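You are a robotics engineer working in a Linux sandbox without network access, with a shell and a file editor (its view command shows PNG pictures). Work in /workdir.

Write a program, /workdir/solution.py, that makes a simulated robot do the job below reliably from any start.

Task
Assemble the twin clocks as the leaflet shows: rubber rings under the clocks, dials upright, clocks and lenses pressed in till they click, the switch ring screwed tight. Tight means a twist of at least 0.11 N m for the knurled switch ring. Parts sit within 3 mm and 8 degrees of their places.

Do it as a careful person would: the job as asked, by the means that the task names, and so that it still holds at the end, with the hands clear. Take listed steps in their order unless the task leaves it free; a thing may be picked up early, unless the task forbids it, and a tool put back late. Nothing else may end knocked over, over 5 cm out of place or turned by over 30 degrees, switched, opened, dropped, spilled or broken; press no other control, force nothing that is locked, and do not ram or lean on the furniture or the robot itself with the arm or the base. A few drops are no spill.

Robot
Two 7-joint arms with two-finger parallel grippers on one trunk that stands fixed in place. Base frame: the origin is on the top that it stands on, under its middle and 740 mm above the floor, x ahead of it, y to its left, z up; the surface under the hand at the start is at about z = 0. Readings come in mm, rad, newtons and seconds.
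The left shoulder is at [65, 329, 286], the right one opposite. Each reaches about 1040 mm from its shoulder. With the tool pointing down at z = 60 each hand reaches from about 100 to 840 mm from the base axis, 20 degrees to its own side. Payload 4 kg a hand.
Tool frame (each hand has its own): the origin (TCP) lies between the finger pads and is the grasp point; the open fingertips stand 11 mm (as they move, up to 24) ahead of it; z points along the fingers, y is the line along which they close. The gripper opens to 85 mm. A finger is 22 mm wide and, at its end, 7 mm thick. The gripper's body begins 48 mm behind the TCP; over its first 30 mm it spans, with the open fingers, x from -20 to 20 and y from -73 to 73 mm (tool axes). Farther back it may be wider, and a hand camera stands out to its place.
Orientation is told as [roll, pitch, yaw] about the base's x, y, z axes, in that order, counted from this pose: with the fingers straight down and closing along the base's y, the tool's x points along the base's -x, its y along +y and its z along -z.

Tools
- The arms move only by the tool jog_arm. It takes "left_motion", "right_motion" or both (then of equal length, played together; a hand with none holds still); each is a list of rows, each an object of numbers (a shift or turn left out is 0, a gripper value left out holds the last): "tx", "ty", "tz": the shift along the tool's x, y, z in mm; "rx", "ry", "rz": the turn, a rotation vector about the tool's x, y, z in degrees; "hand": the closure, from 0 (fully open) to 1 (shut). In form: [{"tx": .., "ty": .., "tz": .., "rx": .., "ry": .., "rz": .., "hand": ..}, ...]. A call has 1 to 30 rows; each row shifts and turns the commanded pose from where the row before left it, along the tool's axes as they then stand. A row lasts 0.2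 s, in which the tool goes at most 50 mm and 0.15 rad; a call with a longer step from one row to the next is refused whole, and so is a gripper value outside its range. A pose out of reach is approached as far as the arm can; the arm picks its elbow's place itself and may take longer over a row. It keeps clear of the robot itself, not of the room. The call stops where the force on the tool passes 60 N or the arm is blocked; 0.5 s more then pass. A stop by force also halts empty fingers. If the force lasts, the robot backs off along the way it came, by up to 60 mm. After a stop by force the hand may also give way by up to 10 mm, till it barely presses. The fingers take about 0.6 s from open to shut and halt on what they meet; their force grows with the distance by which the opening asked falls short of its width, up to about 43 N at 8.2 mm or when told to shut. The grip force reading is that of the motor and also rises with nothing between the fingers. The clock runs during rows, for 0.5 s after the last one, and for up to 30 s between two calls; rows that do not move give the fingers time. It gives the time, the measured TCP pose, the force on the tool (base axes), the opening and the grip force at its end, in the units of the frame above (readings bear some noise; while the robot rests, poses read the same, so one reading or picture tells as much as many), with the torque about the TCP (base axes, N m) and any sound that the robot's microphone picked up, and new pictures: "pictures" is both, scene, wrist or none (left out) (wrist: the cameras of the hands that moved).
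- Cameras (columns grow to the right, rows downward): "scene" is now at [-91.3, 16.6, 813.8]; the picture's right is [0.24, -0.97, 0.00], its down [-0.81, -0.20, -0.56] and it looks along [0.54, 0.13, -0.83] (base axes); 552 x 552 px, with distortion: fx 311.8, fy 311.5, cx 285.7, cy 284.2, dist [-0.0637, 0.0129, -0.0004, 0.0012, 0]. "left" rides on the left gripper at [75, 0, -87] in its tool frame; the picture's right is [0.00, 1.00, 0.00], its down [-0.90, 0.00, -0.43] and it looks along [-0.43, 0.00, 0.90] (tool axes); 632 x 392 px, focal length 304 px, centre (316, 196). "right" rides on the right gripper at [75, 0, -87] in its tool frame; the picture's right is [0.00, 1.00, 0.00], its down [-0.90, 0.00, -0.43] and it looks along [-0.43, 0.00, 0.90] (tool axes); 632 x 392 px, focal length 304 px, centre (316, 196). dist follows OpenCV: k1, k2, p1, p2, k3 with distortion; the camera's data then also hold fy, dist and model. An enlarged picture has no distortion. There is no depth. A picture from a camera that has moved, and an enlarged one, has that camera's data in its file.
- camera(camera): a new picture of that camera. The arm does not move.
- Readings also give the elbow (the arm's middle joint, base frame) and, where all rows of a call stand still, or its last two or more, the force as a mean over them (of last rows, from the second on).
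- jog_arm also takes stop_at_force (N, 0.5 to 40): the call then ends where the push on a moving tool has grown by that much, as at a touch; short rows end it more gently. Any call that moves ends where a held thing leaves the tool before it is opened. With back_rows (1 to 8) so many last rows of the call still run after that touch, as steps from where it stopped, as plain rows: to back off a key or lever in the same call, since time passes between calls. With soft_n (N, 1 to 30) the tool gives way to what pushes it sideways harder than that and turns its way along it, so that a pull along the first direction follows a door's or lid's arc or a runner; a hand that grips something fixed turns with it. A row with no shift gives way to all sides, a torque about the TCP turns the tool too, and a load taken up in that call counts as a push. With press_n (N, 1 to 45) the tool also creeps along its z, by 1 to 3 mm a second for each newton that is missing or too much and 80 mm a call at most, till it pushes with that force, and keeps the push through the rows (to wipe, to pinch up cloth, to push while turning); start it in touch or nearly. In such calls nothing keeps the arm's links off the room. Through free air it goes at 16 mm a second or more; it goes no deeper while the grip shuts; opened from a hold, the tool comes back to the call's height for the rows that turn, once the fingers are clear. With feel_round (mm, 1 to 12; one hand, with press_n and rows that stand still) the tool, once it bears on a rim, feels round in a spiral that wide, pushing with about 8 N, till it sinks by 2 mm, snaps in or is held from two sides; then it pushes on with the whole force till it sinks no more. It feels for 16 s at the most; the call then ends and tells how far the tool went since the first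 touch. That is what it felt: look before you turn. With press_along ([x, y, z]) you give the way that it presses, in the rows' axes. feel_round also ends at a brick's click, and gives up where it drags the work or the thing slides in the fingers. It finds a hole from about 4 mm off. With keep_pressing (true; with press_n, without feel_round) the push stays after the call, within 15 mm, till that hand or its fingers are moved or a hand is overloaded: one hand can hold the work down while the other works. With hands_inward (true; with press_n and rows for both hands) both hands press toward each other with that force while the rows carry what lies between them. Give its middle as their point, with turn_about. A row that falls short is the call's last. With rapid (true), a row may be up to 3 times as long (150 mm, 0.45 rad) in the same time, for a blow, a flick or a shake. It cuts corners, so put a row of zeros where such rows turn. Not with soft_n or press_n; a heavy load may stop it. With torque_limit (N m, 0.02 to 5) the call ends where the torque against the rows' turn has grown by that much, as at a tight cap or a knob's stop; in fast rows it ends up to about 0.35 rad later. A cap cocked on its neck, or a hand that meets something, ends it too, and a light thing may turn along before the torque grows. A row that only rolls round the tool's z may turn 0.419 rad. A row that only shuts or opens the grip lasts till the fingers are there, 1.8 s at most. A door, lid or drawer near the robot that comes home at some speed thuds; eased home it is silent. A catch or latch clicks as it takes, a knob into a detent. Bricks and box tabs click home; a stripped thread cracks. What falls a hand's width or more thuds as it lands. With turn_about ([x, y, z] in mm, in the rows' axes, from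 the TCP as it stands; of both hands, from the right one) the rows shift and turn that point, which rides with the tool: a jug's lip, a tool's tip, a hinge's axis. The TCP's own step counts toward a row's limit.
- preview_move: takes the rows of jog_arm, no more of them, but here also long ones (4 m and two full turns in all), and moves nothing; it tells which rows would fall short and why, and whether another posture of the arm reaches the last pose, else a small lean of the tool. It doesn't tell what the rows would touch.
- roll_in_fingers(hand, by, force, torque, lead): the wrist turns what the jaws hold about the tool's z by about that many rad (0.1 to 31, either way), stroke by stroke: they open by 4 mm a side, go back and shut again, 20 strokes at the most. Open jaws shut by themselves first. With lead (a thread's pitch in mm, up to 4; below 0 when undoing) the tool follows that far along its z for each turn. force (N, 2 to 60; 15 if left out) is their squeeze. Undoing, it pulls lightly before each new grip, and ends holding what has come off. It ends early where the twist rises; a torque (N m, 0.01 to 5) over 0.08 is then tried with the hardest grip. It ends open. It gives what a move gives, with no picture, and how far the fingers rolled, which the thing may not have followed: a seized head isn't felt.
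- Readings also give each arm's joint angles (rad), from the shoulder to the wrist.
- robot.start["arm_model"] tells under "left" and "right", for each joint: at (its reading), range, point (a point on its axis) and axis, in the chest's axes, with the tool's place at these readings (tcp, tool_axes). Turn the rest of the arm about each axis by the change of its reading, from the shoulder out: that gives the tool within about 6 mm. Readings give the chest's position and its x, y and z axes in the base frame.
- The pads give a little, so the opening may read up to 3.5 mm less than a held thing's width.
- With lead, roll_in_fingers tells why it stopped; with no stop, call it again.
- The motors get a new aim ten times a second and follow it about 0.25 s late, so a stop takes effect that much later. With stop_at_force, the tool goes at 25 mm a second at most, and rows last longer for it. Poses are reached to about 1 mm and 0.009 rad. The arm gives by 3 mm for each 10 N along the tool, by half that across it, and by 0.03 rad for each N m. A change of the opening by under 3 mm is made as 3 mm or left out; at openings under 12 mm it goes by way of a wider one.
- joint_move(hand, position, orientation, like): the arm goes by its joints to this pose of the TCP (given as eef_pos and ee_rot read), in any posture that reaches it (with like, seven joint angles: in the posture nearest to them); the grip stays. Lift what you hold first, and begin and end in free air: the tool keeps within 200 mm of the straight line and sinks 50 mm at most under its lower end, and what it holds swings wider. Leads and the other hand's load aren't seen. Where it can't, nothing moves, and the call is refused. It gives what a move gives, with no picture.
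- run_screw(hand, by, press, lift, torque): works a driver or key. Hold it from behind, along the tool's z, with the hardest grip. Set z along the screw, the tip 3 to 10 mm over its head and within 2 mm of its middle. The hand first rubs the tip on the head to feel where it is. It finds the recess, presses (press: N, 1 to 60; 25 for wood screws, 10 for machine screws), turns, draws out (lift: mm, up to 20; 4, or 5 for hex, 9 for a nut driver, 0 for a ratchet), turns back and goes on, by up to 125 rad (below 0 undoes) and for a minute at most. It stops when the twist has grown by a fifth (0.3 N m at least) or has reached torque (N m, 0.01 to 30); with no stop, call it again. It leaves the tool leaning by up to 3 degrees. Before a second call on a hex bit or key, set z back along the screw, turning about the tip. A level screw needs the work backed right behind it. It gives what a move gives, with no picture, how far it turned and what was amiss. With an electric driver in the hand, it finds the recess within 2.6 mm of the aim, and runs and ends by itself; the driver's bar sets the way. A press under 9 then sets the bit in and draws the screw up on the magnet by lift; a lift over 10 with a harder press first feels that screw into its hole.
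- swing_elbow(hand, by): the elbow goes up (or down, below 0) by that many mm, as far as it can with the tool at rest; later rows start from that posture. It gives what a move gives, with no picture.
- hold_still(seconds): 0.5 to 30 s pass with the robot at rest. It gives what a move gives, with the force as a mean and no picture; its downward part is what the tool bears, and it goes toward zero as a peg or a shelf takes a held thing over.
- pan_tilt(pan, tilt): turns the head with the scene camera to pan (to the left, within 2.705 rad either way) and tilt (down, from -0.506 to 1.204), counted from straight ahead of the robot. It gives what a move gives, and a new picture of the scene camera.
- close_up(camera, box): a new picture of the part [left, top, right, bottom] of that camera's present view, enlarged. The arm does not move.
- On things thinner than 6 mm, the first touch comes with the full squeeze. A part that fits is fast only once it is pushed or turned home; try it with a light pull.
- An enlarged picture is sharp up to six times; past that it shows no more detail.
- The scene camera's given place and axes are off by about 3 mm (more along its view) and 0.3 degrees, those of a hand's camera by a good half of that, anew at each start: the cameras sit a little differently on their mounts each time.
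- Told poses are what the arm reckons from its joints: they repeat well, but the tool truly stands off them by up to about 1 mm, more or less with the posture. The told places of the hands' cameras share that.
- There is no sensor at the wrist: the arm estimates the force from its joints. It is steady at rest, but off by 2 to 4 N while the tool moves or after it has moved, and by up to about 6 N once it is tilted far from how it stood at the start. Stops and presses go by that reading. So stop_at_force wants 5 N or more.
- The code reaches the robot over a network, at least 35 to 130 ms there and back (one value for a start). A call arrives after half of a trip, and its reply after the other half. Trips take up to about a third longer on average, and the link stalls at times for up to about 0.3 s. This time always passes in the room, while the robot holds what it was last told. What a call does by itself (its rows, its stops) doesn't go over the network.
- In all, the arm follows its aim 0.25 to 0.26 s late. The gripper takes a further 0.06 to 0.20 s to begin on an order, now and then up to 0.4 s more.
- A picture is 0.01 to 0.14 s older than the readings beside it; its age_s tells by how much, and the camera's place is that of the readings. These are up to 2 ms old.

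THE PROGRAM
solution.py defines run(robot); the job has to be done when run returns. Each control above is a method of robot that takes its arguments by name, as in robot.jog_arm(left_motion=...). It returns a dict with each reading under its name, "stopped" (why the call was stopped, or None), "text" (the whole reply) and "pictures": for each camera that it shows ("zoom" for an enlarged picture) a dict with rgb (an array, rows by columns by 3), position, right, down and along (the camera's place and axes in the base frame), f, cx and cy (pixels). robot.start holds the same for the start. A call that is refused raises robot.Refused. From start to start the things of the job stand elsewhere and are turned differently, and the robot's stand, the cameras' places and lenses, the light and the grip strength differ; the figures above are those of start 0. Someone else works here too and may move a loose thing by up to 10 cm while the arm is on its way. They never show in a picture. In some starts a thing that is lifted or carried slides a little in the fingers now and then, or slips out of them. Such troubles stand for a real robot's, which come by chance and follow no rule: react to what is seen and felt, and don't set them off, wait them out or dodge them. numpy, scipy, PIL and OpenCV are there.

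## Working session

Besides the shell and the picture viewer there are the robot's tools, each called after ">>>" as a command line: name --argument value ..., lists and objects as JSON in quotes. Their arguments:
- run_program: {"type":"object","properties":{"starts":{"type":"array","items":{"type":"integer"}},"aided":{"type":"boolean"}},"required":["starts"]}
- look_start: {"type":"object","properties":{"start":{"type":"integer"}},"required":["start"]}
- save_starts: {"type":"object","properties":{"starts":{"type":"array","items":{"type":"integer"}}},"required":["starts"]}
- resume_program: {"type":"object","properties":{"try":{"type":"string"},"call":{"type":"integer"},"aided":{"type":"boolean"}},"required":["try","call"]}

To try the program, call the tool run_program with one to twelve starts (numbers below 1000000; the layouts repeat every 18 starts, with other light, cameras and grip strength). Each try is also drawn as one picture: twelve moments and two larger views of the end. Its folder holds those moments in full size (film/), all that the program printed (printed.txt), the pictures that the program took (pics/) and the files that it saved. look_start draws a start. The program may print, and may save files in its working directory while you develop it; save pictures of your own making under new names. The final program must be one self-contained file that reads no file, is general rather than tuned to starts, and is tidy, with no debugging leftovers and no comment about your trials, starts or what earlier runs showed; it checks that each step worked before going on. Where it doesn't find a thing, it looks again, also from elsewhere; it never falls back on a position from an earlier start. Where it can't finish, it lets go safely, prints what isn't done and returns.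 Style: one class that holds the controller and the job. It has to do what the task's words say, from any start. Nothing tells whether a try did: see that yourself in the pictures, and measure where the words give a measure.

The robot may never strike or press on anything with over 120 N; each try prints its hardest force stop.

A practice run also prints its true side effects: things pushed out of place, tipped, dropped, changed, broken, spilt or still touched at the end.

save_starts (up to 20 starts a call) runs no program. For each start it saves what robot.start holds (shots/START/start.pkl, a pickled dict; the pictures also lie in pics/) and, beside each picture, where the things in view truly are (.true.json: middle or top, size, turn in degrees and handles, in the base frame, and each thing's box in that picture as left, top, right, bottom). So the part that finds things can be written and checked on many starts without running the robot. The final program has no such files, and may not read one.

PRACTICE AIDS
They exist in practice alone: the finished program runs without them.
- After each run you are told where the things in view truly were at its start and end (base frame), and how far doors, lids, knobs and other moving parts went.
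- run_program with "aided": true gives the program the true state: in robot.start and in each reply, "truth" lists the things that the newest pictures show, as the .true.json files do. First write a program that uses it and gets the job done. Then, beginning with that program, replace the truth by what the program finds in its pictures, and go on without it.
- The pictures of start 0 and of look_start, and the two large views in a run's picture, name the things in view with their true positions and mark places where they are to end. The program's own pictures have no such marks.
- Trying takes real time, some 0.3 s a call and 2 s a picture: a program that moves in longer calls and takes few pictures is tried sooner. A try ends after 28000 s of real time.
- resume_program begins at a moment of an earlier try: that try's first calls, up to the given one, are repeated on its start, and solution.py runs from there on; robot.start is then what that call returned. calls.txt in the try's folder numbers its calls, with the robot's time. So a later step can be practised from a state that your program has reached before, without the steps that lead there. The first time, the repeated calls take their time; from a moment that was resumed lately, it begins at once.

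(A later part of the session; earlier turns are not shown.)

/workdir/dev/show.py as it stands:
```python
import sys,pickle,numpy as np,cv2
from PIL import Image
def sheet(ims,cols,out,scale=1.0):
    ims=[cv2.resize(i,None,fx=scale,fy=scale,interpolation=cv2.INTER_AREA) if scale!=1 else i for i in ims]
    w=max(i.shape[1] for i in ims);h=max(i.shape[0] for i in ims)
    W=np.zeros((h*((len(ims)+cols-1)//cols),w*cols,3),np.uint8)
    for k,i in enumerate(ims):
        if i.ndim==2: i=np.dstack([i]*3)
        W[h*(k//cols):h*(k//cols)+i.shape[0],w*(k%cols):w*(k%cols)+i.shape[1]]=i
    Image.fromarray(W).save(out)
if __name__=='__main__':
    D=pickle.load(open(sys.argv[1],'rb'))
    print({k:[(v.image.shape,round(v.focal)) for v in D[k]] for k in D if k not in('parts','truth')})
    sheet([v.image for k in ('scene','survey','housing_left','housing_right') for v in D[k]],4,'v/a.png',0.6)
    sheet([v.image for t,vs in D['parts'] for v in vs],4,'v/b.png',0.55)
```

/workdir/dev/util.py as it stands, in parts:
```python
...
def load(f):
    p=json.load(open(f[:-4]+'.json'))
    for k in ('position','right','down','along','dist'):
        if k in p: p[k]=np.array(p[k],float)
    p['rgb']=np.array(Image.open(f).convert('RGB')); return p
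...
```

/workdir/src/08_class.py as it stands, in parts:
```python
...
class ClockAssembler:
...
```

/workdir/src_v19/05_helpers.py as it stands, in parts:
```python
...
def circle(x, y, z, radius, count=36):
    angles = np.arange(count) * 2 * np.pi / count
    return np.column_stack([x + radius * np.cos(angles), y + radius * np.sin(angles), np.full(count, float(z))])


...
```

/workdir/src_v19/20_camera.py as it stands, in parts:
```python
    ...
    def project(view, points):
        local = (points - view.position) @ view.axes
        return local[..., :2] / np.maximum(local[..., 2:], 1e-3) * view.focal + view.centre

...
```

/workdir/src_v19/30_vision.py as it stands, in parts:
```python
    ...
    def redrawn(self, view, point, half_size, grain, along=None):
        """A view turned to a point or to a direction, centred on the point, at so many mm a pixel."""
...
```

```bash
cd /workdir && ls runs/022_start1 | grep -n inspect | sed -n 1,20p | tr '\n' ' '; cat dev/ov.py; grep -h "^examine switch\|^sits? switch" runs/02[0-2]*/log.txt | cut -c1-170
```

```text
4:004_inspect.pkl 5:005_inspect.pkl 9:009_inspect.pkl 10:010_inspect.pkl 14:014_inspect.pkl 15:015_inspect.pkl 19:019_inspect.pkl 20:020_inspect.pkl 24:024_inspect.pkl 25:025_inspect.pkl 29:029_inspect.pkl 30:030_inspect.pkl 34:034_inspect.pkl 35:035_inspect.pkl 39:039_inspect.pkl 40:040_inspect.pkl from off import *
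run=sys.argv[1]; pats=sys.argv[2].split(','); size=int(sys.argv[3]) if len(sys.argv)>3 else 230
A=ClockAssembler(Fake); ims=[]
for f in sorted(glob.glob(f'/workdir/runs/{run}*/*.pkl')):
    if not any(p in f for p in pats): continue
    v,w=pickle.load(open(f,'rb')); v=Record(**vars(v)); v.image=(v.image*(0.5+0.5*v.seen[...,None])).astype(np.uint8)
    if isinstance(w,tuple):
        im=dots(v.image,A.project(v,A.placed(w[1],w[0].edges[0])),r=1.5); im=cv2.resize(im,(size,int(size*392/632)),interpolation=cv2.INTER_AREA)
    else: im=overlay(A,v,w,size)
    cv2.putText(im,f.split('/')[-1][:-4],(2,12),0,0.4,(255,255,0)); ims.append(im)
sheet(ims,1400//size,'/workdir/v/a.png',1)
examine switch ring [266.71 -28.67  25.  ] -> [266.66 -29.29  23.  ] [0. 0. 1.] [0.78 0.28 0.51 0.18]
sits? switch ring [-0.75  0.12 -0.01] 0.85 [0.71 0.39 0.61 0.39]
examine switch ring [ 214.94 -130.42   25.  ] -> [ 216.25 -128.7    23.  ] [-0.  0.  1.] [0.54 0.39 0.78 0.45]
examine switch ring [ 213.68 -132.13   25.  ] -> [ 214.49 -129.85   23.  ] [-0.  0.  1.] [0.78 0.45 0.61 0.4 ]
examine switch ring [ 213.48 -130.59   25.  ] -> [ 213.6  -129.21   23.  ] [-0.  0.  1.] [0.78 0.45 0.61 0.4 ]
sits? switch ring [-0.06 -1.06  0.57] 0.76 [0.66 0.45 0.72 0.39]
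examine switch ring [ 265.08 -129.7    25.  ] -> [ 264.85 -128.16   23.  ] [ 0. -0.  1.] [0.78 0.36 0.61 0.36]
sits? switch ring [-0.11 -0.8  -0.45] 0.38 [0.79 0.32 0.67 0.22]
examine switch ring [ 217.14 -124.49   25.  ] -> [ 215.76 -124.17   23.  ] [-0. -0.  1.] [ 0.65 -0.04  0.63  0.4 ]
sits? switch ring [ 0.03 -0.45  0.61] 0.64 [ 0.75 -0.08  0.76  0.39]
examine switch ring [ 263.94 -129.28   25.  ] -> [ 265.42 -131.32   23.  ] [ 0. -0.  1.] [ 0.81  0.11  0.61 -0.28]
sits? switch ring [-0.42 -0.49  0.09] 0.52 [ 0.81 -0.03  0.69 -0.27]
examine switch ring [251.63  49.25  91.  ] -> [251.66  50.19  92.5 ] [-0. -0.  1.] [0.67 0.44 0.76 0.3 ]
examine switch ring [ 216.96 -179.38   25.  ] -> [ 216.49 -179.46   23.  ] [ 0. -0.  1.] [0.8  0.22 0.56 0.39]
sits? switch ring [0.05 0.32 0.24] 0.28 [0.76 0.36 0.77 0.29]
examine switch ring [ 266.14 -180.32   25.  ] -> [ 265.42 -179.7    23.  ] [-0. -0.  1.] [0.81 0.17 0.6  0.39]
sits? switch ring [-0.28 -0.26  0.36] 0.81 [0.73 0.38 0.69 0.39]
examine switch ring [ 265.77 -131.58   25.  ] -> [ 265.64 -129.27   23.  ] [-0.  0.  1.] [0.8  0.29 0.6  0.39]
sits? switch ring [-0.49 -0.05  0.26] 0.76 [0.72 0.41 0.58 0.39]
examine switch ring [ 227.88 -121.35   25.  ] -> [ 229.27 -121.01   23.  ] [ 0. -0.  1.] [0.79 0.12 0.63 0.38]
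sits? switch ring [-1.04  0.12  0.5 ] 0.66 [0.79 0.16 0.68 0.37]
examine switch ring [215.52 -30.75  25.  ] -> [215.17 -29.25  23.  ] [-0.  0.  1.] [ 0.57 -0.25  0.69  0.18  0.66  0.35]
sits? switch ring [0.51 0.4  0.84] 1.04 [ 0.72  0.15  0.76 -0.  ]
```

```bash
cd /workdir && cat > dev/t3.py <<'E'
from off import *
A=ClockAssembler(Fake); ims=[]
for f in ['022_start1/019','022_start1/020','022_start1/016','022_start9/019','022_start9/020','022_start9/016','022_start4/019','022_start4/020']:
    f=glob.glob('/workdir/runs/'+f+'*')[0]
    v,w=pickle.load(open(f,'rb'))
    n=A.redrawn(v,w.centre,26,0.2)
    im=n.image.clip(0,255).astype(np.uint8)
    p=A.project(n,w.centre+circle(0,0,5,13,12)).round().astype(int)
    print(f, im[p[:,1],p[:,0]][::2].tolist())
    ims.append(im)
sheet(ims,4,'/workdir/v/a.png',1)
E
cd dev && python t3.py
```

```text
/workdir/runs/022_start1/019_inspect.pkl [[241, 240, 242], [240, 239, 241], [226, 230, 237], [176, 180, 190], [237, 239, 241], [243, 242, 243]]
/workdir/runs/022_start1/020_inspect.pkl [[215, 220, 229], [251, 254, 254], [204, 210, 219], [175, 180, 187], [163, 168, 175], [175, 180, 186]]
/workdir/runs/022_start1/016_confirm.pkl [[254, 254, 254], [252, 252, 253], [240, 244, 251], [244, 248, 254], [254, 254, 254], [252, 254, 254]]
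/workdir/runs/022_start9/019_inspect.pkl [[129, 123, 112], [82, 79, 73], [79, 76, 67], [185, 177, 159], [254, 248, 230], [253, 253, 254]]
/workdir/runs/022_start9/020_inspect.pkl [[139, 134, 123], [155, 151, 138], [226, 221, 207], [250, 246, 237], [237, 232, 219], [163, 160, 147]]
/workdir/runs/022_start9/016_confirm.pkl [[254, 254, 254], [253, 253, 253], [254, 254, 251], [247, 239, 221], [251, 241, 222], [116, 111, 100]]
/workdir/runs/022_start4/019_inspect.pkl [[254, 254, 254], [238, 240, 235], [164, 165, 161], [154, 155, 151], [150, 151, 147], [234, 236, 232]]
/workdir/runs/022_start4/020_inspect.pkl [[150, 151, 148], [144, 145, 141], [144, 146, 142], [152, 154, 151], [166, 169, 165], [160, 162, 158]]
```

View /workdir/v/a.png

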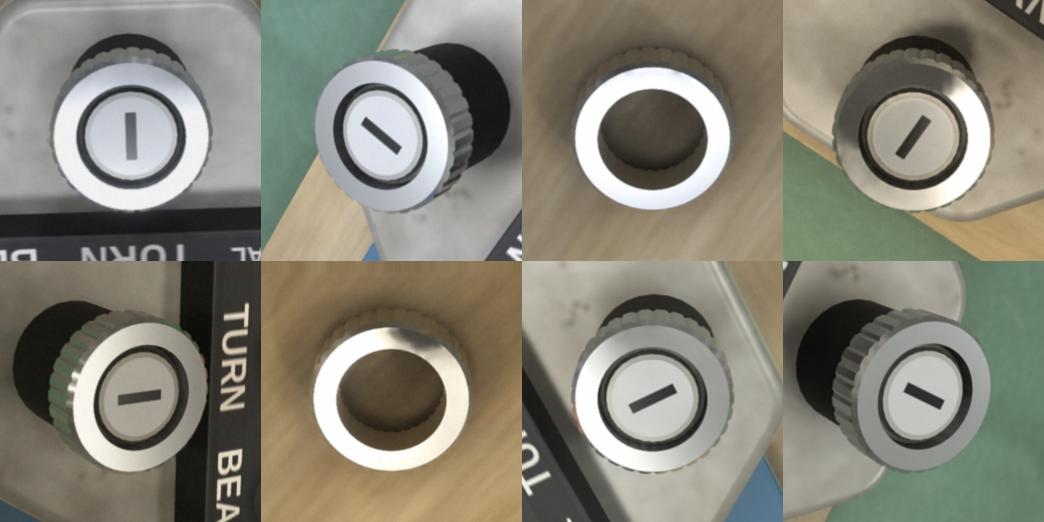

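```bash
cd /workdir && ls dev && cat dev/off.py dev/ed.py && cat dev/t2.py
```

```text
base.py
collect.py
e1.py
e2.py
e3.py
e4.py
e5.py
e6.py
e7.py
ed.py
m1.py
m2.py
m3.py
mont.py
off.py
ov.py
show.py
sum.sh
t.py
t2.py
t3.py
util.py
v004.pkl
import sys,pickle,glob,time,numpy as np,cv2
sys.path.insert(0,'/workdir/dev')
from show import sheet
np.set_printoptions(precision=2,suppress=True,linewidth=220)
exec(''.join(open(f).read() for f in sorted(glob.glob('/workdir/src/[0-8]*.py'))),globals())
HOUSING=housing_model()
def log(*a): pass
save=truly=log
class Fake: start={}
STARTS=(0,1,2,6,7,8,9,10,11,12,13,15,17)
def data(s):
    D=pickle.load(open(f'/workdir/data/{s}.pkl','rb'))
    for v in [v for k in ('scene','survey','housing_left','housing_right') for v in D[k]]+[v for t,vs in D['parts'] for v in vs]: v.aim=np.eye(3); v.seen=np.ones(v.image.shape[:2],np.float32)
    for v in D['survey']: v.seen[232:]=0
    return D
def dots(im,U,c=(255,0,0),r=1.0):
    im=np.ascontiguousarray(np.clip(im,0,255).astype(np.uint8))
    for u in U:
        if np.abs(u).max()<5000: cv2.circle(im,(int(round(u[0]*16)),int(round(u[1]*16))),int(r*16),c,-1,cv2.LINE_AA,4)
    return im
def true(D,name): return [t for t in D['truth'] if name in t['name']]
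NAME={'green lamp lens':'green lens','orange lamp lens':'orange lens','blue lamp lens':'blue lens','rubber mounting ring':'rubber ring','knurled switch ring':'switch ring','black speedometer':'black clock','white rev counter':'white clock'}
def calibrated(s):
    A=ClockAssembler(Fake); D=data(s); T=true(D,'housing')[0]; H=np.r_[T['centre'][:2],(T['yaw']+90)*DEG]
    for hand in HANDS:
        vs=D['housing_'+hand]; A.balance(vs[0])
        g,q=A.fit_flat(vs,HOUSING,H,(4,3,2,1.5,1,1),0.4,mount_slack=(2,2,2,.003,.003,.003))
    A.housing=g; A.balance(D['scene'][1])
    for v in D['survey']+[v for t,vs in D['parts'] for v in vs]: A.remount(v,A.mount[v.camera])
    return A,D
def overlay(A,v,fit,size=200):
    sh=SHAPES[fit.name]; w=A.redrawn(v,fit.centre,sh.size*1.4,sh.size*2.8/size); fr=swing(UP,fit.axis)
    P,_=A.outline(sh,(w.position-fit.centre)@fr)
    return dots(w.image,A.project(w,P@fr.T+fit.centre),r=.7)
def benched(s):
    A,D=calibrated(s); full=D['scene'][0]; zs=D['scene'][1:]
    h,_=A.spot_flat(zs,HOUSING,A.housing,30,A.housing[2]+np.arange(-6,7,3)*DEG,1.5)
    A.mount['scene'][:3]+=np.r_[A.housing[:2]-h[:2],0]@zs[0].told[1]
    for v in zs: A.remount(v,A.mount['scene'])
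    h,q=A.fit_flat(zs,HOUSING,A.housing,(7,6,4,3,2,1.5),0.8,slack=(1e-3,1e-3,1e-5),mount_slack=(3,3,4,.005,.005,.005))
    A.remount(full,A.mount['scene'])
    A.board,sc=A.spot_flat([full],BOARD,[300,60],200,np.arange(-30,31,3)*DEG,4)
    A.board,qb=A.fit_flat(zs,BOARD,A.board,(10,7,5,3,2),1.0)
    A.leaflet,sl=A.spot_flat([full],LEAFLET,A.placed(A.board,[190,0,0]),200,A.board[2]+np.arange(-24,25,3)*DEG,4)
    A.leaflet,ql=A.fit_flat([full]+zs,LEAFLET,A.leaflet,(10,7,5,3),1.5)
    A.draw_maps(); A.q=(q,qb,ql)
    return A,D
import re
def sub(f,a,b,n=1):
    f='/workdir/src/'+f
    s=open(f).read(); assert s.count(a)>=1,(f,a); assert n==0 or s.count(a)==1,(f,a,s.count(a)); open(f,'w').write(s.replace(a,b))
def method(f,name,new):
    f='/workdir/src/'+f
    s=open(f).read()
    m=re.search(r'(    @staticmethod\n)?    def '+name+r'\(.*?\n(?=\n    (?:@staticmethod|def |# ---)|\n\ndef |\n*\Z)',s,re.S); assert m,name
    new=new.strip('\n')
    open(f,'w').write(s[:m.start()]+(new+'\n'+s[m.end():] if new else s[m.end()+1:]))
from off import *
def log(*a): pass
def prep(s):
    A,D=benched(s); S=pickle.load(open(f'/workdir/shots/{s}/start.pkl','rb')); A.state=dict(S); A.overview=D['scene'][1:]
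    return A,D
def show(G,n=5):
    for g in list(ClockAssembler.varied(G,n)):
        print('    ',g.hand[0],'%.2f'%g.cost,g.position.round(),'z',g.rotation[:,2],'x',g.rotation[:,0],g.opening,*( (g.grip.centre,g.grip.axis) if hasattr(g,'grip') else (g.way,)))
if __name__=='__main__':
  for s in map(int,sys.argv[1].split(',')):
    A,D=prep(s)
    for t,vs in D['parts']:
        n=NAME[t['name']]
        if t['tilt']>3 or t['centre'][0]<160:
            f=A.settled(A.recognise(n,vs[:3],np.array(t['centre']),12)); f.views=vs; f.needle=None
            seat=[x for x in SEATS if x.part==n][0]
            print(s,n,t['centre'],f.centre,f.axis)
            for ff in (True,False):
                t0=time.time(); G=A.grasps(f,seat,ff); print('  ',ff,len(G),'%.1fs'%(time.time()-t0)); show(G,4)
                if G: break
            if not G or s==12 and 'orange' in n:
                t0=time.time(); G=A.raking_strokes(f); print('   rake',len(G),'%.1fs'%(time.time()-t0)); show(G,6)
```

```bash
cd /workdir && cut -c1-230 runs/022_start8/log.txt | sed -n '/^----- rubber ring under the black/,$p' | awk '/objection/{n++; if(n<=2||n%12==0)print; next}{n=0; print}' | head -130
```

```text
----- rubber ring under the black clock 296.5
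survey [-1.03 -0.6  -0.  ] 0.91
examine rubber ring [254.48 310.04  23.  ] -> [254.83 309.58  23.5 ] [0. 0. 1.] [0.91 0.56 0.92 0.54]
options 24 ['r0.4', 'r0.4', 'r0.4', 'r0.4']
grasp right [  0.   -27.    24.72] [ 0.  0. -1.] tool z [-0. -0. -1.] x [ 0.97 -0.25 -0.  ] 23.7 0.38
confirm [-0.29  0.06  0.  ] [0.86 0.51] 0.0
closed 6.8 35.7 [-1.1, -1.6, 2.5]
Setback: the right arm was stopped on its way: stopped in row 4 (right hand): the held thing left the tool; the commanded pose is now the measured one 
recover width 0.0 [247.5 283.5 131.2] []
----- rubber ring under the black clock 325.1
survey [-1.02 -0.57 -0.  ] 0.9
examine rubber ring [258.04 316.49  23.  ] -> [258.55 316.27  23.5 ] [-0.  0.  1.] [0.9  0.56 0.92 0.51]
options 24 ['r0.5', 'r0.5', 'r0.6', 'r0.6']
grasp right [ 0.   27.   24.72] [ 0.  0. -1.] tool z [ 0. -0. -1.] x [-0.73  0.69 -0.  ] 23.7 0.52
confirm [0.07 0.09 0.  ] [0.84 0.52] 0.0
closed 7.2 35.5 [-0.1, -0.1, 1.0]
width 7.2
sight seat [-0.64 -0.82 -0.15] 0.9
width 7.2
in hand [-0.02 -0.09 -0.39] [0.53 0.33] lower [-0.06 -0.03 -0.07] 0.85
   askew [-0.02 -0.09 -0.39] 0.74 0.85
   TRUE [ 0.31 -0.23 -1.07] tilt 1 yaw -43.0
width 7.2
enter foot 94.85 95.0 [ -0.92   0.34 -43.32] [0.6, 2.9, 1.6] []
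press 8 {} [295.2  96.1 124. ] [ -0.74   0.29 -43.2 ] [-0.2, 0.8, 7.7] []
pressed foot 94.43 94.5
sits? rubber ring under the black clock [-0.19 -0.54 -0.33] 0.91 [0.87 0.49 0.86 0.29]
----- rubber ring under the white clock 364.5
track [-0.32  0.27 -0.  ] 0.77 [-0.34  0.22 -0.  ] 0.79
survey [-0.32  0.27 -0.  ] 0.77
examine rubber ring [362.1  241.39  33.  ] -> [370.14 245.44  21.36] [0.55 0.05 0.83] [0.79 0.52 0.76 0.51 0.76 0.52]
options 0 []
options 30 ['l1.4', 'l1.4', 'l1.4', 'l1.5']
grasp left [  0.   -27.    22.72] [-0.17  0.   -0.98] tool z [-0.41  0.01 -0.91] x [-0.86 -0.33  0.38] 23.7 1.41
confirm [ 0.16 -0.07  0.06] [0.81 0.51] 0.0
closed 6.8 35.5 [0.5, -0.6, 0.9]
width 6.8
width 6.8
in hand [-1.26  0.22  0.1 ] [0.47 0.32] lower [-0.54  0.02  0.39] 0.71
   askew [-3.47 -0.13  2.75] 7.52 0.78
   TRUE [-0.07  1.51 -1.39] tilt 33 yaw 8.0
set down at [ 223.07 -112.26   18.  ] tool z [ 0.14  0.08 -0.99] axis [0. 0. 1.]
width 6.8
landed [ 0.08 -0.05 -0.29]
----- rubber ring under the white clock 403.8
track [-0.33  0.22 -0.  ] 0.76 [-0.35  0.17 -0.  ] 0.8
survey [-0.33  0.22 -0.  ] 0.76
examine rubber ring [ 221.25 -112.09   23.  ] -> [ 221.4  -111.31   23.5 ] [-0. -0.  1.] [0.89 0.51 0.94 0.47]
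options 30 ['l0.0', 'l0.0', 'l0.0', 'l0.0']
grasp left [ 0.   27.   24.72] [ 0.  0. -1.] tool z [ 0.  0. -1.] x [-0.45 -0.89 -0.  ] 23.7 0.0
confirm [-0.23  0.11  0.  ] [0.86 0.44] 0.0
closed 7.2 35.1 [-1.0, 0.6, -1.4]
width 7.2
Setback: the left arm was stopped on its way: stopped in row 8 (left hand): the held thing left the tool; the commanded pose is now the measured one 
recover width 0.0 [366.9  48.  157.5] []
----- rubber ring under the white clock 431.8
track [-0.27  0.2  -0.  ] 0.65 [-0.28  0.2  -0.  ] 0.65
survey [-0.27  0.2  -0.  ] 0.65
examine rubber ring [342.59  59.76  31.5 ] -> [357.98  40.26  31.56] [-0.83 -0.02  0.56] [-0.06 -0.23  0.52  0.09]
examine rubber ring [ 315.64 -191.77   33.  ] -> [ 311.77 -185.1    24.31] [-0.8  -0.24  0.55] [ 0.22 -0.1   0.21  0.28]
track [-0.3   0.21 -0.  ] 0.63 [-0.31  0.2  -0.  ] 0.63
survey [-0.3   0.21 -0.  ] 0.63
examine rubber ring [ 311.56 -207.61   33.  ] -> [ 306.9  -188.34   55.61] [ 0.1  -0.41  0.91] [ 0.33  0.08  0.33 -0.1 ]
   objection left [350. 560. 180.] [-0. -0. -1.] [-0.34 -0.94  0.  ] left hand would fall short: row 17 (row 17: joint 1, 7 at its end (1 is at the shoulder); short by 23.0 mm and 0.017 rad; another posture of the arm reaches the 
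examine rubber ring [311.7   17.98 105.  ] -> [313.39  18.38 104.05] [ 0.3  -0.08  0.95] [0.83 0.54 0.8  0.48 0.84 0.37]
options 8 ['r5.0', 'r5.0', 'r5.0', 'l5.3']
grasp right [ 0.   27.   24.72] [ 0.  0. -1.] tool z [-0.3   0.08 -0.95] x [-0.82  0.49  0.3 ] 23.7 4.98
confirm [ 0.05 -0.03  0.06] [0.79 0.5 ] 0.0
closed 7.2 36.2 [-2.0, 0.2, 0.5]
width 7.2
track [ 0.05  0.18 -0.  ] 0.8 [ 7.48  7.69 -0.15] 0.69
sight seat [ 0.05  0.18 -0.22] 0.8
width 7.2
in hand [-0.58 -0.19 -0.93] [0.46 0.32] lower [-0.13 -0.17 -1.22] 0.77
   askew [-1.22 -0.05 -0.48] 7.46 0.79
   TRUE [ 0.3  -1.04 -2.17] tilt 5 yaw -2.0
width 7.2
enter foot 96.24 95.0 [ -0.4    0.29 -30.31] [-0.6, -1.8, 3.2] []
press 8 {} [308.1  -5.9 124.5] [ -0.29   0.11 -30.37] [-0.9, -2.8, 8.3] []
pressed foot 95.09 94.5
sits? rubber ring under the white clock [0.09 0.78 1.47] 2.57 [0.85 0.55 0.88 0.53]
----- black clock 530.7
   objection right [ 350. -560.  180.] [-0. -0. -1.] [-0.34  0.94 -0.  ] right hand would fall short: row 12 (row 12: joint 1, 7 at its end (1 is at the shoulder); short by 24.0 mm and 0.017 rad; another posture of the arm reaches
track [-0.53  0.09  0.  ] 0.64 [-0.52  0.09  0.  ] 0.62
survey [-0.53  0.09  0.  ] 0.64
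   objection left [ 272. -113.  156.] [ 0. -0. -1.] [-0.35 -0.94  0.  ] left hand would fall short: row 9, 10, 11, 12, 13, 14, 15, 16 (row 9: joint 6, 7 at its end (1 is at the shoulder); short by 37.0 mm and 0.0 rad; another post
examine black clock [ 307.61 -183.43   53.  ] -> [ 305.94 -186.07   42.  ] [-0. -0.  1.] [0.74 0.51 0.63 0.39]
dial -111.93 0.91 black clock
options 30 ['l0.0', 'l0.0', 'l0.0', 'l0.0']
   objection left [ 306. -186.   74.] [ 0.  0. -1.] [ 0.65 -0.76  0.  ] left hand would fall short: row 3 (row 3: the arm would meet the other arm; short by 31.0 mm and 0.087 rad; another posture of the arm reaches the last pose)
   objection left [ 306. -186.   74.] [ 0.  0. -1.] [ 0.65 -0.76  0.  ] left hand would fall short: row 14, 15, 16, 17, 18, 19, 20, 21, 22, 23, 24, 25, 26, 27, 28, 29, 30 (row 14: joint 3, 7 at its end (1 is at the shoulder); shor
   objection left [ 306. -186.   74.] [ 0.  0. -1.] [ 0.94 -0.33  0.  ] left hand would fall short: row 16, 17, 18, 19, 20, 21, 22, 23, 24, 25, 26, 27, 28, 29, 30 (row 16: joint 3, 7 at its end (1 is at the shoulder); short by 1.0
   objection left [ 306. -186.   74.] [ 0.  0. -1.] [0.9  0.44 0.  ] left hand would fall short: row 18, 19, 20, 21, 22, 23, 24, 25, 26, 27, 28, 29, 30 (row 18: joint 3, 7 at its end (1 is at the shoulder); short by 2.0 mm and 0.1
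   objection left [ 306. -186.   74.] [ 0.  0. -1.] [ 0.65 -0.76  0.  ] left hand would fall short: row 15, 16, 17, 18, 19, 20, 21, 22, 23, 24, 25, 26, 27, 28, 29, 30 (row 15: joint 3, 7 at its end (1 is at the shoulder); short by
   objection left [ 306. -186.   74.] [ 0.  0. -1.] [ 0.83 -0.56  0.  ] left hand would fall short: row 15, 16, 17, 18, 19, 20, 21, 22, 23, 24, 25, 26, 27, 28, 29, 30 (row 15: joint 3, 7 at its end (1 is at the shoulder); short by
   objection left [ 306. -186.   74.] [ 0.  0. -1.] [0.07 1.   0.  ] left hand would fall short: row 23, 24, 25, 26, 27, 28, 29, 30 (row 23: joint 3, 7 at its end (1 is at the shoulder); short by 6.0 mm and 0.209 rad; another post
   objection left [ 306. -186.   74.] [ 0.  0. -1.] [-0.19  0.98  0.  ] left hand would fall short: row 23, 24, 25, 26, 27, 28, 29, 30 (row 23: the arm would meet the other arm; short by 2.0 mm and 0.07 rad; another posture of the
   objection left [ 306. -186.   74.] [ 0.  0. -1.] [-0.83  0.56 -0.  ] left hand would fall short: row 23, 24, 25, 26, 27, 28, 29, 30 (row 23: the arm would meet the other arm; short by 8.0 mm and 0.262 rad; another posture of th
   objection left [ 306. -186.   74.] [ 0.  0. -1.] [-0.9  -0.44 -0.  ] left hand would fall short: row 22, 23, 24, 25, 26, 27, 28, 29, 30 (row 22: the arm would meet the other arm; short by 5.0 mm and 0.192 rad; another posture o
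grasp right [ 0.    0.   31.59] [ 0.  0. -1.] tool z [ 0.  0. -1.] x [-0.19  0.98  0.  ] 73 1.06
confirm [ 0.15 -0.71 -0.  ] [0.74 0.46] 0.05
closed 55.5 35.6 [-0.1, -0.3, 2.6]
width 55.5
track [-0.3   0.08  0.  ] 0.75 [-0.29  0.12  0.  ] 0.78
sight seat [-0.3   0.08  0.18] 0.75
beneath [[0.77 0.58]]
width 55.5
in hand [-0.22  0.08 -0.16] [0.55 0.53] lower [-0.09  0.01 -0.23] 1.08
   askew [-0.22  0.08 -0.16] 0.06 1.08
   TRUE [-0.1  -0.18 -0.59] tilt 0 yaw -86.0
needle in hand 0.17 0.76
width 55.5
enter foot 85.17 85.5 [ -0.29  -0.11 173.21] [0.5, -0.9, 0.4] []
press 28 {} [313.4 115.6 126.8] [ -0.63  -0.11 173.26] [-6.0, -5.8, 26.6] ['heard: snap']
pressed foot 71.37 71.0
   objection right [293. 219. 176.] [-0.  0. -1.] [ 0.99 -0.12 -0.  ] right hand would fall short: row 2, 3 (row 2: the arm would meet the other arm; short by 11.0 mm and 0.0 rad; no clear posture reaches the last pose from here; 
sits? black clock [ 0.92 -0.67 -0.52] 3.58 [0.76 0.48 0.73 0.52]
dial error 0.12 0.97
----- white clock 623.2
   objection right [ 350. -560.  180.] [-0.  0. -1.] [-0.34  0.94  0.  ] right hand would fall short: row 15 (row 15: joint 1, 7 at its end (1 is at the shoulder); short by 24.0 mm and 0.017 rad; another posture of the arm reaches
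track [-0.07 -0.01 -0.  ] 0.54 [-0.07 -0.   -0.  ] 0.55
survey [-0.07 -0.01 -0.  ] 0.54
   objection right [ 229. -154.  156.] [-0.  0. -1.] [-0.35  0.94  0.  ] right hand would fall short: row 10 (row 10: joint 6, 7 at its end (1 is at the shoulder); short by 41.0 mm and 0.0 rad; another posture of the arm reaches t
examine white clock [265.28 -83.47  53.  ] -> [256.95 -85.13  42.  ] [ 0. -0.  1.] [0.65 0.51 0.61 0.42]
dial 123.89 0.89 white clock
options 30 ['l0.3', 'l0.3', 'l0.3', 'l0.3']
   objection right [ 350. -560.  180.] [ 0. -0. -1.] [-0.34  0.94 -0.  ] right hand would fall short: row 10 (row 10: joint 1, 7 at its end (1 is at the shoulder); short by 21.0 mm and 0.035 rad; another posture of the arm reaches
   objection left [257. -85.  74.] [-0.  0. -1.] [-0.37 -0.93  0.  ] left hand would fall short: row 9, 10, 11, 12, 13, 14, 15 (row 9: joint 6, 7 at its end (1 is at the shoulder); short by 37.0 mm and 0.0 rad; another posture of 
grasp left [ 0.    0.   31.59] [ 0.  0. -1.] tool z [-0.  0. -1.] x [-0.12 -0.99 -0.  ] 73 0.3
confirm [0.65 0.9  0.  ] [0.68 0.5 ] 0.09
```

```bash
cd /workdir && awk '$1>425 && $1<640' runs/022_start8/joints.txt | cut -c1-170 | awk 'NR%1==0' | head -75; python - <<'E'
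import pickle
S=pickle.load(open('/workdir/shots/0/start.pkl','rb'))
for h in ('left','right'): print(S['arm_model'][h]['range'])
E
```

```text
425.2 l 2 [ 245. -124.   60.] [-0. -0. -1.] 63 [ 0.77  0.85 -0.69  1.67  0.67  0.88  0.3 ] [291. 118. 567.]
426.6 l 4 [ 245. -123.  131.] [ 0.  0. -1.] 63 [ 0.72  0.75 -0.78  1.6   0.59  1.04  0.37] [279. 148. 596.]
428.8 l 8 [367.  48. 158.] [-0. -0. -1.] 63 [ 0.15  0.6  -0.89  1.81  0.55  0.99  0.78] [292. 303. 636.]
431.8 l 1 [367.  48. 158.] [-0. -0. -1.] 63 [ 0.15  0.6  -0.89  1.81  0.55  0.99  0.78] [292. 303. 636.]
435.7 l 12 [351. 560. 181.] [-0.  0. -1.] 70 [-1.39  0.5  -1.01  1.92  0.5   1.    2.07] [ 88. 524. 658.]
441.5 r 13 [306. -13. 136.] [ 0.  0. -1.] -70 [ 0.34  0.59 -0.83  1.9   0.56  0.9   0.47] [ 280. -260.  638.]
444.1 r 9 [418.  -7. 112.] [-0.01 -0.   -1.  ] -115 [ 0.38  0.71 -0.56  1.64  0.44  0.93  0.02] [ 314. -235.  608.]
449.1 r 13 [ 350. -559.  177.] [ 0.01  0.   -1.  ] -70 [-1.37  0.48 -0.96  1.93  0.47  0.97  2.1 ] [  90. -519.  661.]
453.8 l 16 [ 280. -121.  138.] [ 0. -0. -1.] 70 [ 0.68  0.76 -0.76  1.55  0.57  1.07  0.34] [287. 157. 595.]
455.9 l 6 [ 393. -123.  114.] [-0. -0. -1.] 115 [ 0.66  0.84 -0.53  1.33  0.44  1.09 -0.11] [311. 144. 568.]
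461.6 l 17 [348. 558. 178.] [ 0.01  0.   -1.  ] 70 [-1.36  0.46 -0.93  1.94  0.45  0.96  2.12] [ 91. 510. 665.]
467.5 l 9 [275. 194. 335.] [-0. -0. -1.] 0 [-1.67  0.16 -2.31  1.87  0.12  1.38  2.47] [ 38. 392. 702.]
470.8 l 12 [270. 237. 314.] [-0. -0. -1.] 90 [-1.99  0.2  -2.47  1.98  0.13  1.33  1.04] [ 12. 398. 699.]
474.1 l 10 [ 260. -164.  135.] [ 0.    0.01 -1.  ] 90 [-1.72 -0.73 -2.65  1.43 -0.36  1.07  0.7 ] [ 85.  47. 596.]
476.2 l 3 [ 364. -163.  137.] [ 0.  0. -1.] 90 [-1.89 -0.83 -2.59  1.23 -0.43  1.19  0.88] [143.  27. 566.]
484.7 l 30 [357. 341. 165.] [-0.   -0.01 -1.  ] -33 [-2.19 -0.77 -1.46  2.15 -0.82  1.24 -1.45] [223.  81. 583.]
487.9 l 13 [354. 560. 176.] [ 0. -0. -1.] 70 [-2.96 -1.04 -1.37  1.92 -1.    1.56 -2.57] [417. 253. 494.]
492.0 r 12 [273. -70. 334.] [-0.01  0.   -1.  ] 0 [-1.47 -0.13 -2.17  1.68 -0.12  1.39  2.47] [  39. -270.  702.]
495.9 r 12 [ 270. -112.  313.] [ 0.  0. -1.] -90 [-1.25 -0.05 -1.94  1.82 -0.05  1.31  0.9 ] [  38. -307.  706.]
500.7 r 4 [258. -26. 207.] [ 0. -0. -1.] -90 [-1.43 -0.4  -2.1   1.9  -0.39  1.07  1.07] [  21. -164.  671.]
502.4 r 4 [407.  -3. 187.] [-0. -0. -1.] -90 [-1.9  -0.65 -2.25  1.57 -0.54  1.19  1.33] [128. -79. 617.]
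504.8 r 3 [344. -71. 185.] [ 0.    0.38 -0.93] -90 [-2.11 -0.3  -2.36  2.12 -0.81  0.86  1.86] [ 113. -210.  686.]
507.2 r 1 [344. -71. 185.] [ 0.    0.38 -0.93] -90 [-2.11 -0.31 -2.35  2.12 -0.81  0.87  1.85] [ 114. -209.  686.]
509.5 r 8 [328. -13. 196.] [-0.3   0.08 -0.95] -31 [-2.14 -0.55 -2.57  1.62 -0.51  1.34  2.34] [ 165. -133.  643.]
510.5 r 1 [329. -13. 196.] [-0.3   0.09 -0.95] -31 [-2.15 -0.55 -2.57  1.63 -0.52  1.33  2.35] [ 166. -135.  644.]
513.9 r 2 [308.  -7. 130.] [-0.31  0.09 -0.95] -31 [-2.13 -0.62 -2.6   1.76 -0.59  1.16  2.42] [ 175. -111.  627.]
514.9 r 1 [308.  -7. 130.] [-0.3   0.08 -0.95] -31 [-2.12 -0.62 -2.6   1.75 -0.58  1.16  2.4 ] [ 174. -109.  626.]
516.0 r 2 [308.  -6. 142.] [-0.3   0.09 -0.95] -31 [-2.13 -0.59 -2.62  1.75 -0.56  1.17  2.38] [ 172. -119.  633.]
517.4 r 4 [328. -14. 208.] [-0.3   0.08 -0.95] -31 [-2.13 -0.53 -2.56  1.61 -0.5   1.36  2.33] [ 161. -138.  647.]
518.7 r 3 [352. -32. 158.] [-0.01 -0.   -1.  ] -30 [-1.95 -0.51 -2.49  1.81 -0.37  0.96  2.23] [ 121. -131.  652.]
521.0 r 5 [306.  -8. 137.] [-0.01 -0.01 -1.  ] -30 [-1.83 -0.52 -2.51  1.87 -0.38  0.89  2.12] [  99. -121.  649.]
522.6 r 5 [308.  -6. 126.] [-0.01 -0.   -1.  ] -30 [-1.85 -0.54 -2.52  1.89 -0.41  0.85  2.15] [ 104. -115.  645.]
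525.2 r 10 [308.  -6. 124.] [-0. -0. -1.] -30 [-1.85 -0.54 -2.52  1.89 -0.41  0.85  2.15] [ 104. -115.  645.]
526.6 r 1 [308.  -6. 124.] [-0.01 -0.   -1.  ] -30 [-1.85 -0.54 -2.52  1.89 -0.41  0.85  2.15] [ 104. -114.  645.]
527.8 r 3 [308.  -6. 182.] [-0. -0. -1.] -30 [-1.79 -0.45 -2.45  1.81 -0.34  1.01  2.08] [  85. -144.  663.]
528.7 r 1 [324. -22. 204.] [-0. -0. -1.] -30 [-1.82 -0.42 -2.43  1.78 -0.31  1.06  2.12] [  88. -157.  669.]
530.7 r 6 [394. -25. 203.] [-0. -0. -1.] -75 [-1.9  -0.56 -2.29  1.62 -0.45  1.17  1.55] [ 119. -108.  639.]
537.6 r 30 [ 364. -382.  188.] [ 0.  0. -1.] 48 [-2.34 -0.92 -1.29  2.09 -0.88  1.46 -0.96] [288. -79. 535.]
541.2 r 15 [ 349. -560.  180.] [-0.01  0.01 -1.  ] -70 [-2.98 -1.13 -1.26  1.92 -1.04  1.69 -2.5 ] [ 437. -260.  460.]
550.4 l 30 [298. 110. 164.] [-0.   -0.01 -1.  ] -170 [-1.57 -0.46 -1.94  2.09 -0.55  0.95 -0.24] [ 46. 137. 660.]
554.0 l 15 [ 271. -114.  157.] [ 0.   -0.01 -1.  ] 70 [-1.74 -0.62 -2.62  1.57 -0.34  1.03  1.14] [ 84.  84. 627.]
556.0 l 6 [ 386. -114.  133.] [-0.01  0.   -1.  ] 115 [-1.89 -0.81 -2.46  1.35 -0.53  1.16  0.63] [140.  31. 572.]
558.3 l 1 [ 385. -114.  133.] [-0.01  0.   -1.  ] 115 [-1.89 -0.81 -2.46  1.36 -0.53  1.16  0.63] [140.  32. 572.]
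562.8 l 2 [ 385. -115.  190.] [-0.  0. -1.] 115 [-1.89 -0.75 -2.44  1.27 -0.48  1.29  0.58] [134.  49. 591.]
564.0 l 3 [ 290. -114.  230.] [-0. -0. -1.] 115 [-1.67 -0.6  -2.4   1.41 -0.41  1.29  0.43] [ 66.  88. 630.]
564.8 l 1 [ 290. -114.  229.] [-0.  0. -1.] 115 [-1.67 -0.61 -2.4   1.41 -0.41  1.29  0.43] [ 67.  87. 629.]
565.6 l 1 [ 290. -114.  230.] [-0.  0. -1.] 115 [-1.67 -0.6  -2.4   1.41 -0.41  1.29  0.43] [ 67.  87. 630.]
567.4 l 1 [ 290. -114.  230.] [-0.  0. -1.] 115 [-1.67 -0.6  -2.4   1.41 -0.41  1.29  0.43] [ 67.  87. 630.]
568.1 l 1 [ 289. -114.  230.] [-0.  0. -1.] 115 [-1.67 -0.6  -2.4   1.41 -0.41  1.29  0.43] [ 67.  87. 630.]
569.0 l 1 [ 290. -114.  230.] [-0.  0. -1.] 115 [-1.67 -0.6  -2.4   1.41 -0.41  1.29  0.43] [ 67.  87. 630.]
569.8 l 1 [ 291. -114.  230.] [-0.  0. -1.] 115 [-1.67 -0.6  -2.4   1.41 -0.41  1.29  0.43] [ 67.  87. 630.]
581.4 l 30 [334. 392. 191.] [ 0. -0. -1.] -8 [-2.28 -0.71 -1.36  2.15 -0.74  1.26 -1.74] [235. 111. 600.]
584.0 l 10 [347. 560. 177.] [-0. -0. -1.] 70 [-2.95 -0.99 -1.4   1.93 -0.97  1.51 -2.6 ] [407. 253. 511.]
585.2 r 1 [ 348. -559.  180.] [-0. -0. -1.] -70 [-2.98 -1.13 -1.26  1.93 -1.04  1.68 -2.5 ] [ 437. -258.  459.]
592.3 r 30 [ 321. -305.  156.] [-0.  0. -1.] 169 [-2.06 -0.36 -1.82  2.27 -0.48  0.84  0.36] [ 121. -188.  677.]
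595.7 r 14 [ 308. -186.  145.] [ 0. -0. -1.] -79 [-2.09 -0.27 -2.42  2.23 -0.26  0.72  1.61] [ 102. -222.  691.]
596.6 r 1 [ 306. -187.  145.] [ 0.    0.01 -1.  ] -80 [-2.09 -0.26 -2.42  2.24 -0.27  0.72  1.62] [ 102. -225.  691.]
600.1 r 2 [ 305. -187.   73.] [-0.01  0.   -1.  ] -79 [-2.26 -0.45 -2.57  2.33 -0.54  0.48  1.9 ] [ 165. -176.  663.]
601.8 r 1 [ 305. -186.   74.] [-0. -0. -1.] -79 [-2.25 -0.45 -2.56  2.33 -0.53  0.49  1.88] [ 164. -174.  663.]
602.9 r 2 [ 305. -187.   85.] [-0. -0. -1.] -79 [-2.24 -0.41 -2.56  2.32 -0.46  0.52  1.81] [ 153. -184.  670.]
604.2 r 4 [ 305. -187.  157.] [ 0.  0. -1.] -79 [-2.05 -0.23 -2.38  2.22 -0.24  0.76  1.59] [  92. -232.  694.]
608.3 r 17 [266. 122. 184.] [ 0.    0.01 -1.  ] 173 [-1.5  -0.72 -2.18  1.51 -0.61  1.23 -0.72] [ 24. -52. 600.]
610.6 r 5 [313. 116. 169.] [ 0.    0.01 -1.  ] 173 [-1.62 -0.76 -2.21  1.47 -0.64  1.22 -0.64] [ 58. -36. 587.]
613.2 r 10 [313. 116. 141.] [-0.    0.01 -1.  ] 173 [-1.63 -0.79 -2.24  1.5  -0.66  1.16 -0.61] [ 63. -26. 578.]
615.8 r 10 [313. 116. 127.] [-0.    0.01 -1.  ] 173 [-1.64 -0.81 -2.25  1.52 -0.68  1.13 -0.58] [ 64. -21. 572.]
617.6 r 1 [313. 116. 127.] [-0.    0.01 -1.  ] 173 [-1.63 -0.81 -2.24  1.52 -0.69  1.13 -0.58] [ 63. -21. 572.]
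619.0 r 3 [313. 116. 174.] [ 0.  0. -1.] 173 [-1.61 -0.76 -2.19  1.46 -0.64  1.25 -0.63] [ 56. -35. 587.]
619.9 r 1 [292.  94. 197.] [-0.  0. -1.] 173 [-1.55 -0.68 -2.16  1.52 -0.58  1.25 -0.65] [ 39. -62. 610.]
623.2 r 12 [209.  96. 177.] [ 0. -0. -1.] -97 [-1.56 -0.53 -2.54  1.67 -0.34  1.04  0.58] [  40. -114.  647.]
630.1 r 30 [ 311. -373.  177.] [-0.  0. -1.] 25 [-2.17 -0.59 -1.42  2.24 -0.66  1.1  -1.59] [ 185. -127.  633.]
633.1 r 12 [ 352. -560.  177.] [-0.01  0.01 -1.  ] -70 [-2.95 -0.95 -1.46  1.92 -0.94  1.47 -2.63] [ 397. -253.  526.]
[[-3.05433, 3.05433], [-2.19911, 2.19911], [-3.05433, 3.05433], [0.03491, 2.53073], [-3.05433, 3.05433], [-2.04204, 2.04204], [-3.05433, 3.05433]]
[[-3.05433, 3.05433], [-2.19911, 2.19911], [-3.05433, 3.05433], [0.03491, 2.53073], [-3.05433, 3.05433], [-2.04204, 2.04204], [-3.05433, 3.05433]]
```

```bash
cd /workdir && for d in runs/02[12]*/; do echo $d; awk '($2=="l"||$2=="r")' $d/joints.txt | python -c "
import sys,re,numpy as np
last={}
for l in sys.stdin:
    a=re.findall(r'\[([^\]]*)\]',l); p,_,j,e=[np.array(x.split(),float) for x in a]; t,h=l.split()[:2]
    k=(j[1]>0, j[0]>0 if abs(p[1])>540 else None)
    if abs(p[1])>540 and last.get(h)!=k: print('   ',t,h,j,e); last[h]=k
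"; done; python - <<'E'
import pickle,glob
for f in sorted(glob.glob('/workdir/shots/*/start.pkl'))[:30]:
    S=pickle.load(open(f,'rb')); print(f.split('/')[-2],S['left_eef_pos'],S['left_joint angles'],S['right_eef_pos'],S['right_joint angles'])
E
```

```text
runs/021_start0/
    2.5 l [ 1.52 -0.89  1.54  1.98  0.92  1.34  1.62] [ 57. 654. 555.]
    6.7 r [-0.17  0.34  0.65  1.97 -0.25  0.92  2.87] [ 199. -360.  682.]
    374.0 l [-1.09  0.37 -0.54  1.92  0.23  0.92  2.35] [122. 465. 680.]
runs/021_start12/
    3.9 l [ 0.06  0.42  0.99  1.97 -0.43  0.98  3.06] [236. 328. 668.]
    7.5 r [-0.65  0.3   0.03  1.95 -0.01  0.89  2.6 ] [ 156. -409.  688.]
    26.9 l [ 1.54 -0.65  1.79  1.98  0.72  1.11  1.86] [ 66. 579. 625.]
    121.5 r [ 0.05  0.41  0.96  1.97  2.74 -0.97 -0.11] [ 233. -330.  670.]
    220.6 r [-1.33  0.45 -0.89  1.93  0.42  0.96  2.16] [  96. -505.  667.]
    365.3 l [ 0.07  0.42  1.    1.97 -0.42  0.97  3.05] [235. 327. 668.]
    392.4 l [-0.12  0.35  0.73  1.97 -0.29  0.93  2.91] [208. 354. 679.]
runs/021_start15/
    3.2 l [-1.49  0.63 -1.24  1.92  0.68  1.1   1.89] [ 70. 574. 629.]
    6.7 r [-0.5   0.3   0.21  1.95 -0.07  0.9   2.67] [ 169. -396.  687.]
runs/021_start6/
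    3.5 l [-0.19  0.33  0.62  1.96 -0.24  0.92  2.85] [197. 363. 682.]
    7.2 r [-0.52  0.3   0.2   1.95 -0.07  0.89  2.67] [ 167. -397.  687.]
runs/022_start1/
    3.0 l [-0.32  0.32  0.46  1.96 -0.17  0.9   2.78] [185. 377. 685.]
    6.7 r [-0.54  0.3   0.16  1.96 -0.06  0.89  2.65] [ 164. -399.  688.]
runs/022_start10/
    3.4 l [-0.82  0.31 -0.19  1.94  0.08  0.89  2.51] [143. 427. 687.]
    6.6 r [-1.47  0.58 -1.18  1.92  0.62  1.06  1.95] [  73. -557.  640.]
runs/022_start4/
    2.8 l [-0.47  0.31  0.27  1.95 -0.1   0.9   2.71] [172. 393. 686.]
    6.2 r [-0.86  0.32 -0.24  1.94  0.1   0.9   2.49] [ 141. -433.  686.]
runs/022_start5/
    2.7 l [-0.5   0.3   0.23  1.96 -0.09  0.89  2.69] [168. 395. 687.]
    6.3 r [-0.78  0.31 -0.13  1.94  0.06  0.89  2.53] [ 148. -424.  687.]
    497.4 r [-2.97 -1.11 -1.27  1.92 -1.03  1.66 -2.52] [ 433. -256.  467.]
runs/022_start8/
    3.4 l [-0.19  0.33  0.62  1.97 -0.24  0.92  2.86] [196. 363. 683.]
    7.2 r [-0.67  0.3   0.    1.95 -0.01  0.89  2.6 ] [ 154. -412.  688.]
    487.9 l [-2.96 -1.04 -1.37  1.92 -1.    1.56 -2.57] [417. 253. 494.]
    541.2 r [-2.98 -1.13 -1.26  1.92 -1.04  1.69 -2.5 ] [ 437. -260.  460.]
runs/022_start9/
    2.5 l [ 0.24  0.61  1.37  1.98 -0.67  1.13 -2.95] [300. 282. 628.]
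    6.7 r [-0.24  0.32  0.55  1.97 -0.21  0.91  2.82] [ 190. -369.  684.]
    30.9 l [ 1.63 -1.26  1.19  1.98  1.13  1.78  1.36] [ 93. 728. 418.]
0 [367.8, 399.2, 346.4] [1.85, -0.798, 1.072, 1.744, 0.7, 1.792, 2.382] [375.8, 19.9, 358.3] [0.85, 0.382, 0.024, 1.215, -0.009, 1.545, 2.314]
1 [336.4, 168.7, 382.0] [0.401, 0.017, -0.126, 1.6, 0.002, 1.522, 2.613] [350.9, -135.5, 359.1] [0.173, 0.113, -0.468, 1.583, 0.052, 1.457, 2.498]
10 [436.1, 148.1, 293.1] [-0.047, 0.358, -0.696, 1.555, 0.234, 1.314, 2.463] [482.7, -250.4, 297.1] [-0.586, 0.665, -1.389, 1.501, 0.654, 1.511, 2.346]
11 [386.5, 382.3, 343.7] [1.702, -0.417, 1.412, 1.719, 0.412, 1.497, 2.805] [374.9, 30.1, 262.5] [0.845, 0.438, -0.005, 1.44, 0.002, 1.264, 2.292]
12 [311.0, 212.3, 391.9] [1.309, -0.15, 0.735, 1.688, 0.105, 1.567, 2.56] [451.9, -86.0, 261.4] [0.253, 0.443, -0.457, 1.489, 0.199, 1.257, 2.405]
13 [513.5, 308.7, 298.5] [-0.656, 0.7, -1.344, 1.415, 0.679, 1.546, 2.498] [448.7, -101.0, 294.8] [0.157, 0.412, -0.56, 1.445, 0.22, 1.347, 2.412]
14 [328.3, 183.7, 392.4] [0.422, -0.019, -0.07, 1.604, -0.002, 1.555, 2.648] [445.5, -113.7, 262.7] [0.084, 0.428, -0.627, 1.55, 0.258, 1.248, 2.395]
15 [393.6, 237.8, 371.6] [-0.787, 0.468, -1.611, 1.543, 0.466, 1.616, 2.334] [360.2, -108.4, 378.4] [0.283, 0.166, -0.426, 1.464, 0.068, 1.527, 2.435]
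16 [476.9, 259.6, 309.7] [-0.595, 0.583, -1.299, 1.489, 0.562, 1.496, 2.445] [449.6, -96.4, 291.8] [0.195, 0.412, -0.515, 1.443, 0.204, 1.337, 2.421]
17 [359.2, 286.8, 358.9] [-1.026, 0.593, -1.909, 1.689, 0.559, 1.656, 2.248] [374.3, -37.3, 299.3] [0.656, 0.307, -0.122, 1.52, 0.037, 1.318, 2.36]
18 [404.4, 363.2, 341.6] [1.843, -0.417, 1.504, 1.686, 0.417, 1.491, 2.761] [374.1, -30.3, 338.8] [0.723, 0.295, -0.047, 1.405, 0.01, 1.438, 2.37]
2 [501.1, 212.8, 302.2] [-0.312, 0.518, -0.942, 1.403, 0.417, 1.426, 2.515] [356.0, -121.4, 391.0] [0.225, 0.138, -0.454, 1.456, 0.061, 1.56, 2.466]
20 [392.8, 239.4, 378.0] [2.339, -0.67, 1.222, 1.58, 0.639, 1.777, 2.089] [360.6, -107.0, 369.9] [0.333, 0.164, -0.365, 1.489, 0.058, 1.499, 2.445]
24 [465.0, 280.7, 295.5] [-0.515, 0.382, -0.899, 1.576, 0.305, 1.332, 2.719] [445.4, -112.6, 263.8] [0.091, 0.428, -0.621, 1.545, 0.257, 1.251, 2.393]
29 [394.0, 460.2, 315.3] [0.171, 0.136, 0.634, 1.709, -0.082, 1.326, -2.665] [374.4, -37.4, 380.8] [0.737, 0.278, -0.014, 1.295, 0.003, 1.569, 2.393]
3 [458.0, 467.6, 292.9] [0.103, 0.309, 0.599, 1.58, -0.18, 1.307, -2.621] [375.9, -10.2, 284.5] [0.764, 0.358, -0.033, 1.489, 0.012, 1.293, 2.342]
30 [318.6, 200.1, 383.7] [0.552, -0.061, 0.084, 1.67, 0.005, 1.532, 2.672] [349.9, -137.7, 337.5] [0.209, 0.113, -0.421, 1.651, 0.049, 1.386, 2.506]
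33 [409.4, 209.5, 333.2] [-0.236, 0.202, -0.691, 1.599, 0.129, 1.388, 2.672] [355.0, -124.2, 361.0] [0.227, 0.134, -0.442, 1.553, 0.058, 1.466, 2.473]
4 [358.0, 116.1, 384.3] [0.314, 0.143, -0.361, 1.466, 0.051, 1.543, 2.466] [429.9, -163.0, 288.7] [-0.122, 0.342, -0.745, 1.602, 0.239, 1.292, 2.482]
48 [340.7, 160.1, 360.2] [0.25, 0.049, -0.307, 1.641, 0.016, 1.454, 2.583] [353.5, -130.8, 327.9] [0.222, 0.134, -0.429, 1.662, 0.061, 1.358, 2.482]
5 [397.5, 231.3, 349.5] [0.07, 0.106, -0.237, 1.613, 0.024, 1.426, 2.831] [440.9, -133.1, 308.6] [0.024, 0.365, -0.648, 1.485, 0.22, 1.367, 2.454]
51 [389.9, 244.1, 376.5] [-0.782, 0.585, -1.775, 1.543, 0.579, 1.705, 2.199] [352.8, -129.1, 379.5] [0.194, 0.12, -0.466, 1.511, 0.056, 1.522, 2.489]
6 [319.5, 198.5, 393.3] [0.532, -0.058, 0.063, 1.637, 0.003, 1.562, 2.67] [362.2, -102.3, 324.4] [0.297, 0.195, -0.424, 1.602, 0.082, 1.361, 2.412]
7 [384.1, 254.2, 353.9] [2.168, -0.536, 1.318, 1.682, 0.518, 1.602, 2.269] [374.1, -33.7, 337.5] [0.714, 0.291, -0.054, 1.414, 0.016, 1.436, 2.375]
8 [311.0, 212.2, 392.3] [0.508, -0.091, 0.065, 1.67, 0.005, 1.56, 2.698] [454.2, -71.6, 262.1] [0.271, 0.469, -0.478, 1.45, 0.22, 1.274, 2.372]
9 [492.9, 518.1, 285.0] [0.103, 0.483, 0.824, 1.433, -0.353, 1.379, -2.412] [375.6, -11.7, 262.1] [0.75, 0.374, -0.052, 1.543, 0.021, 1.227, 2.337]
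```

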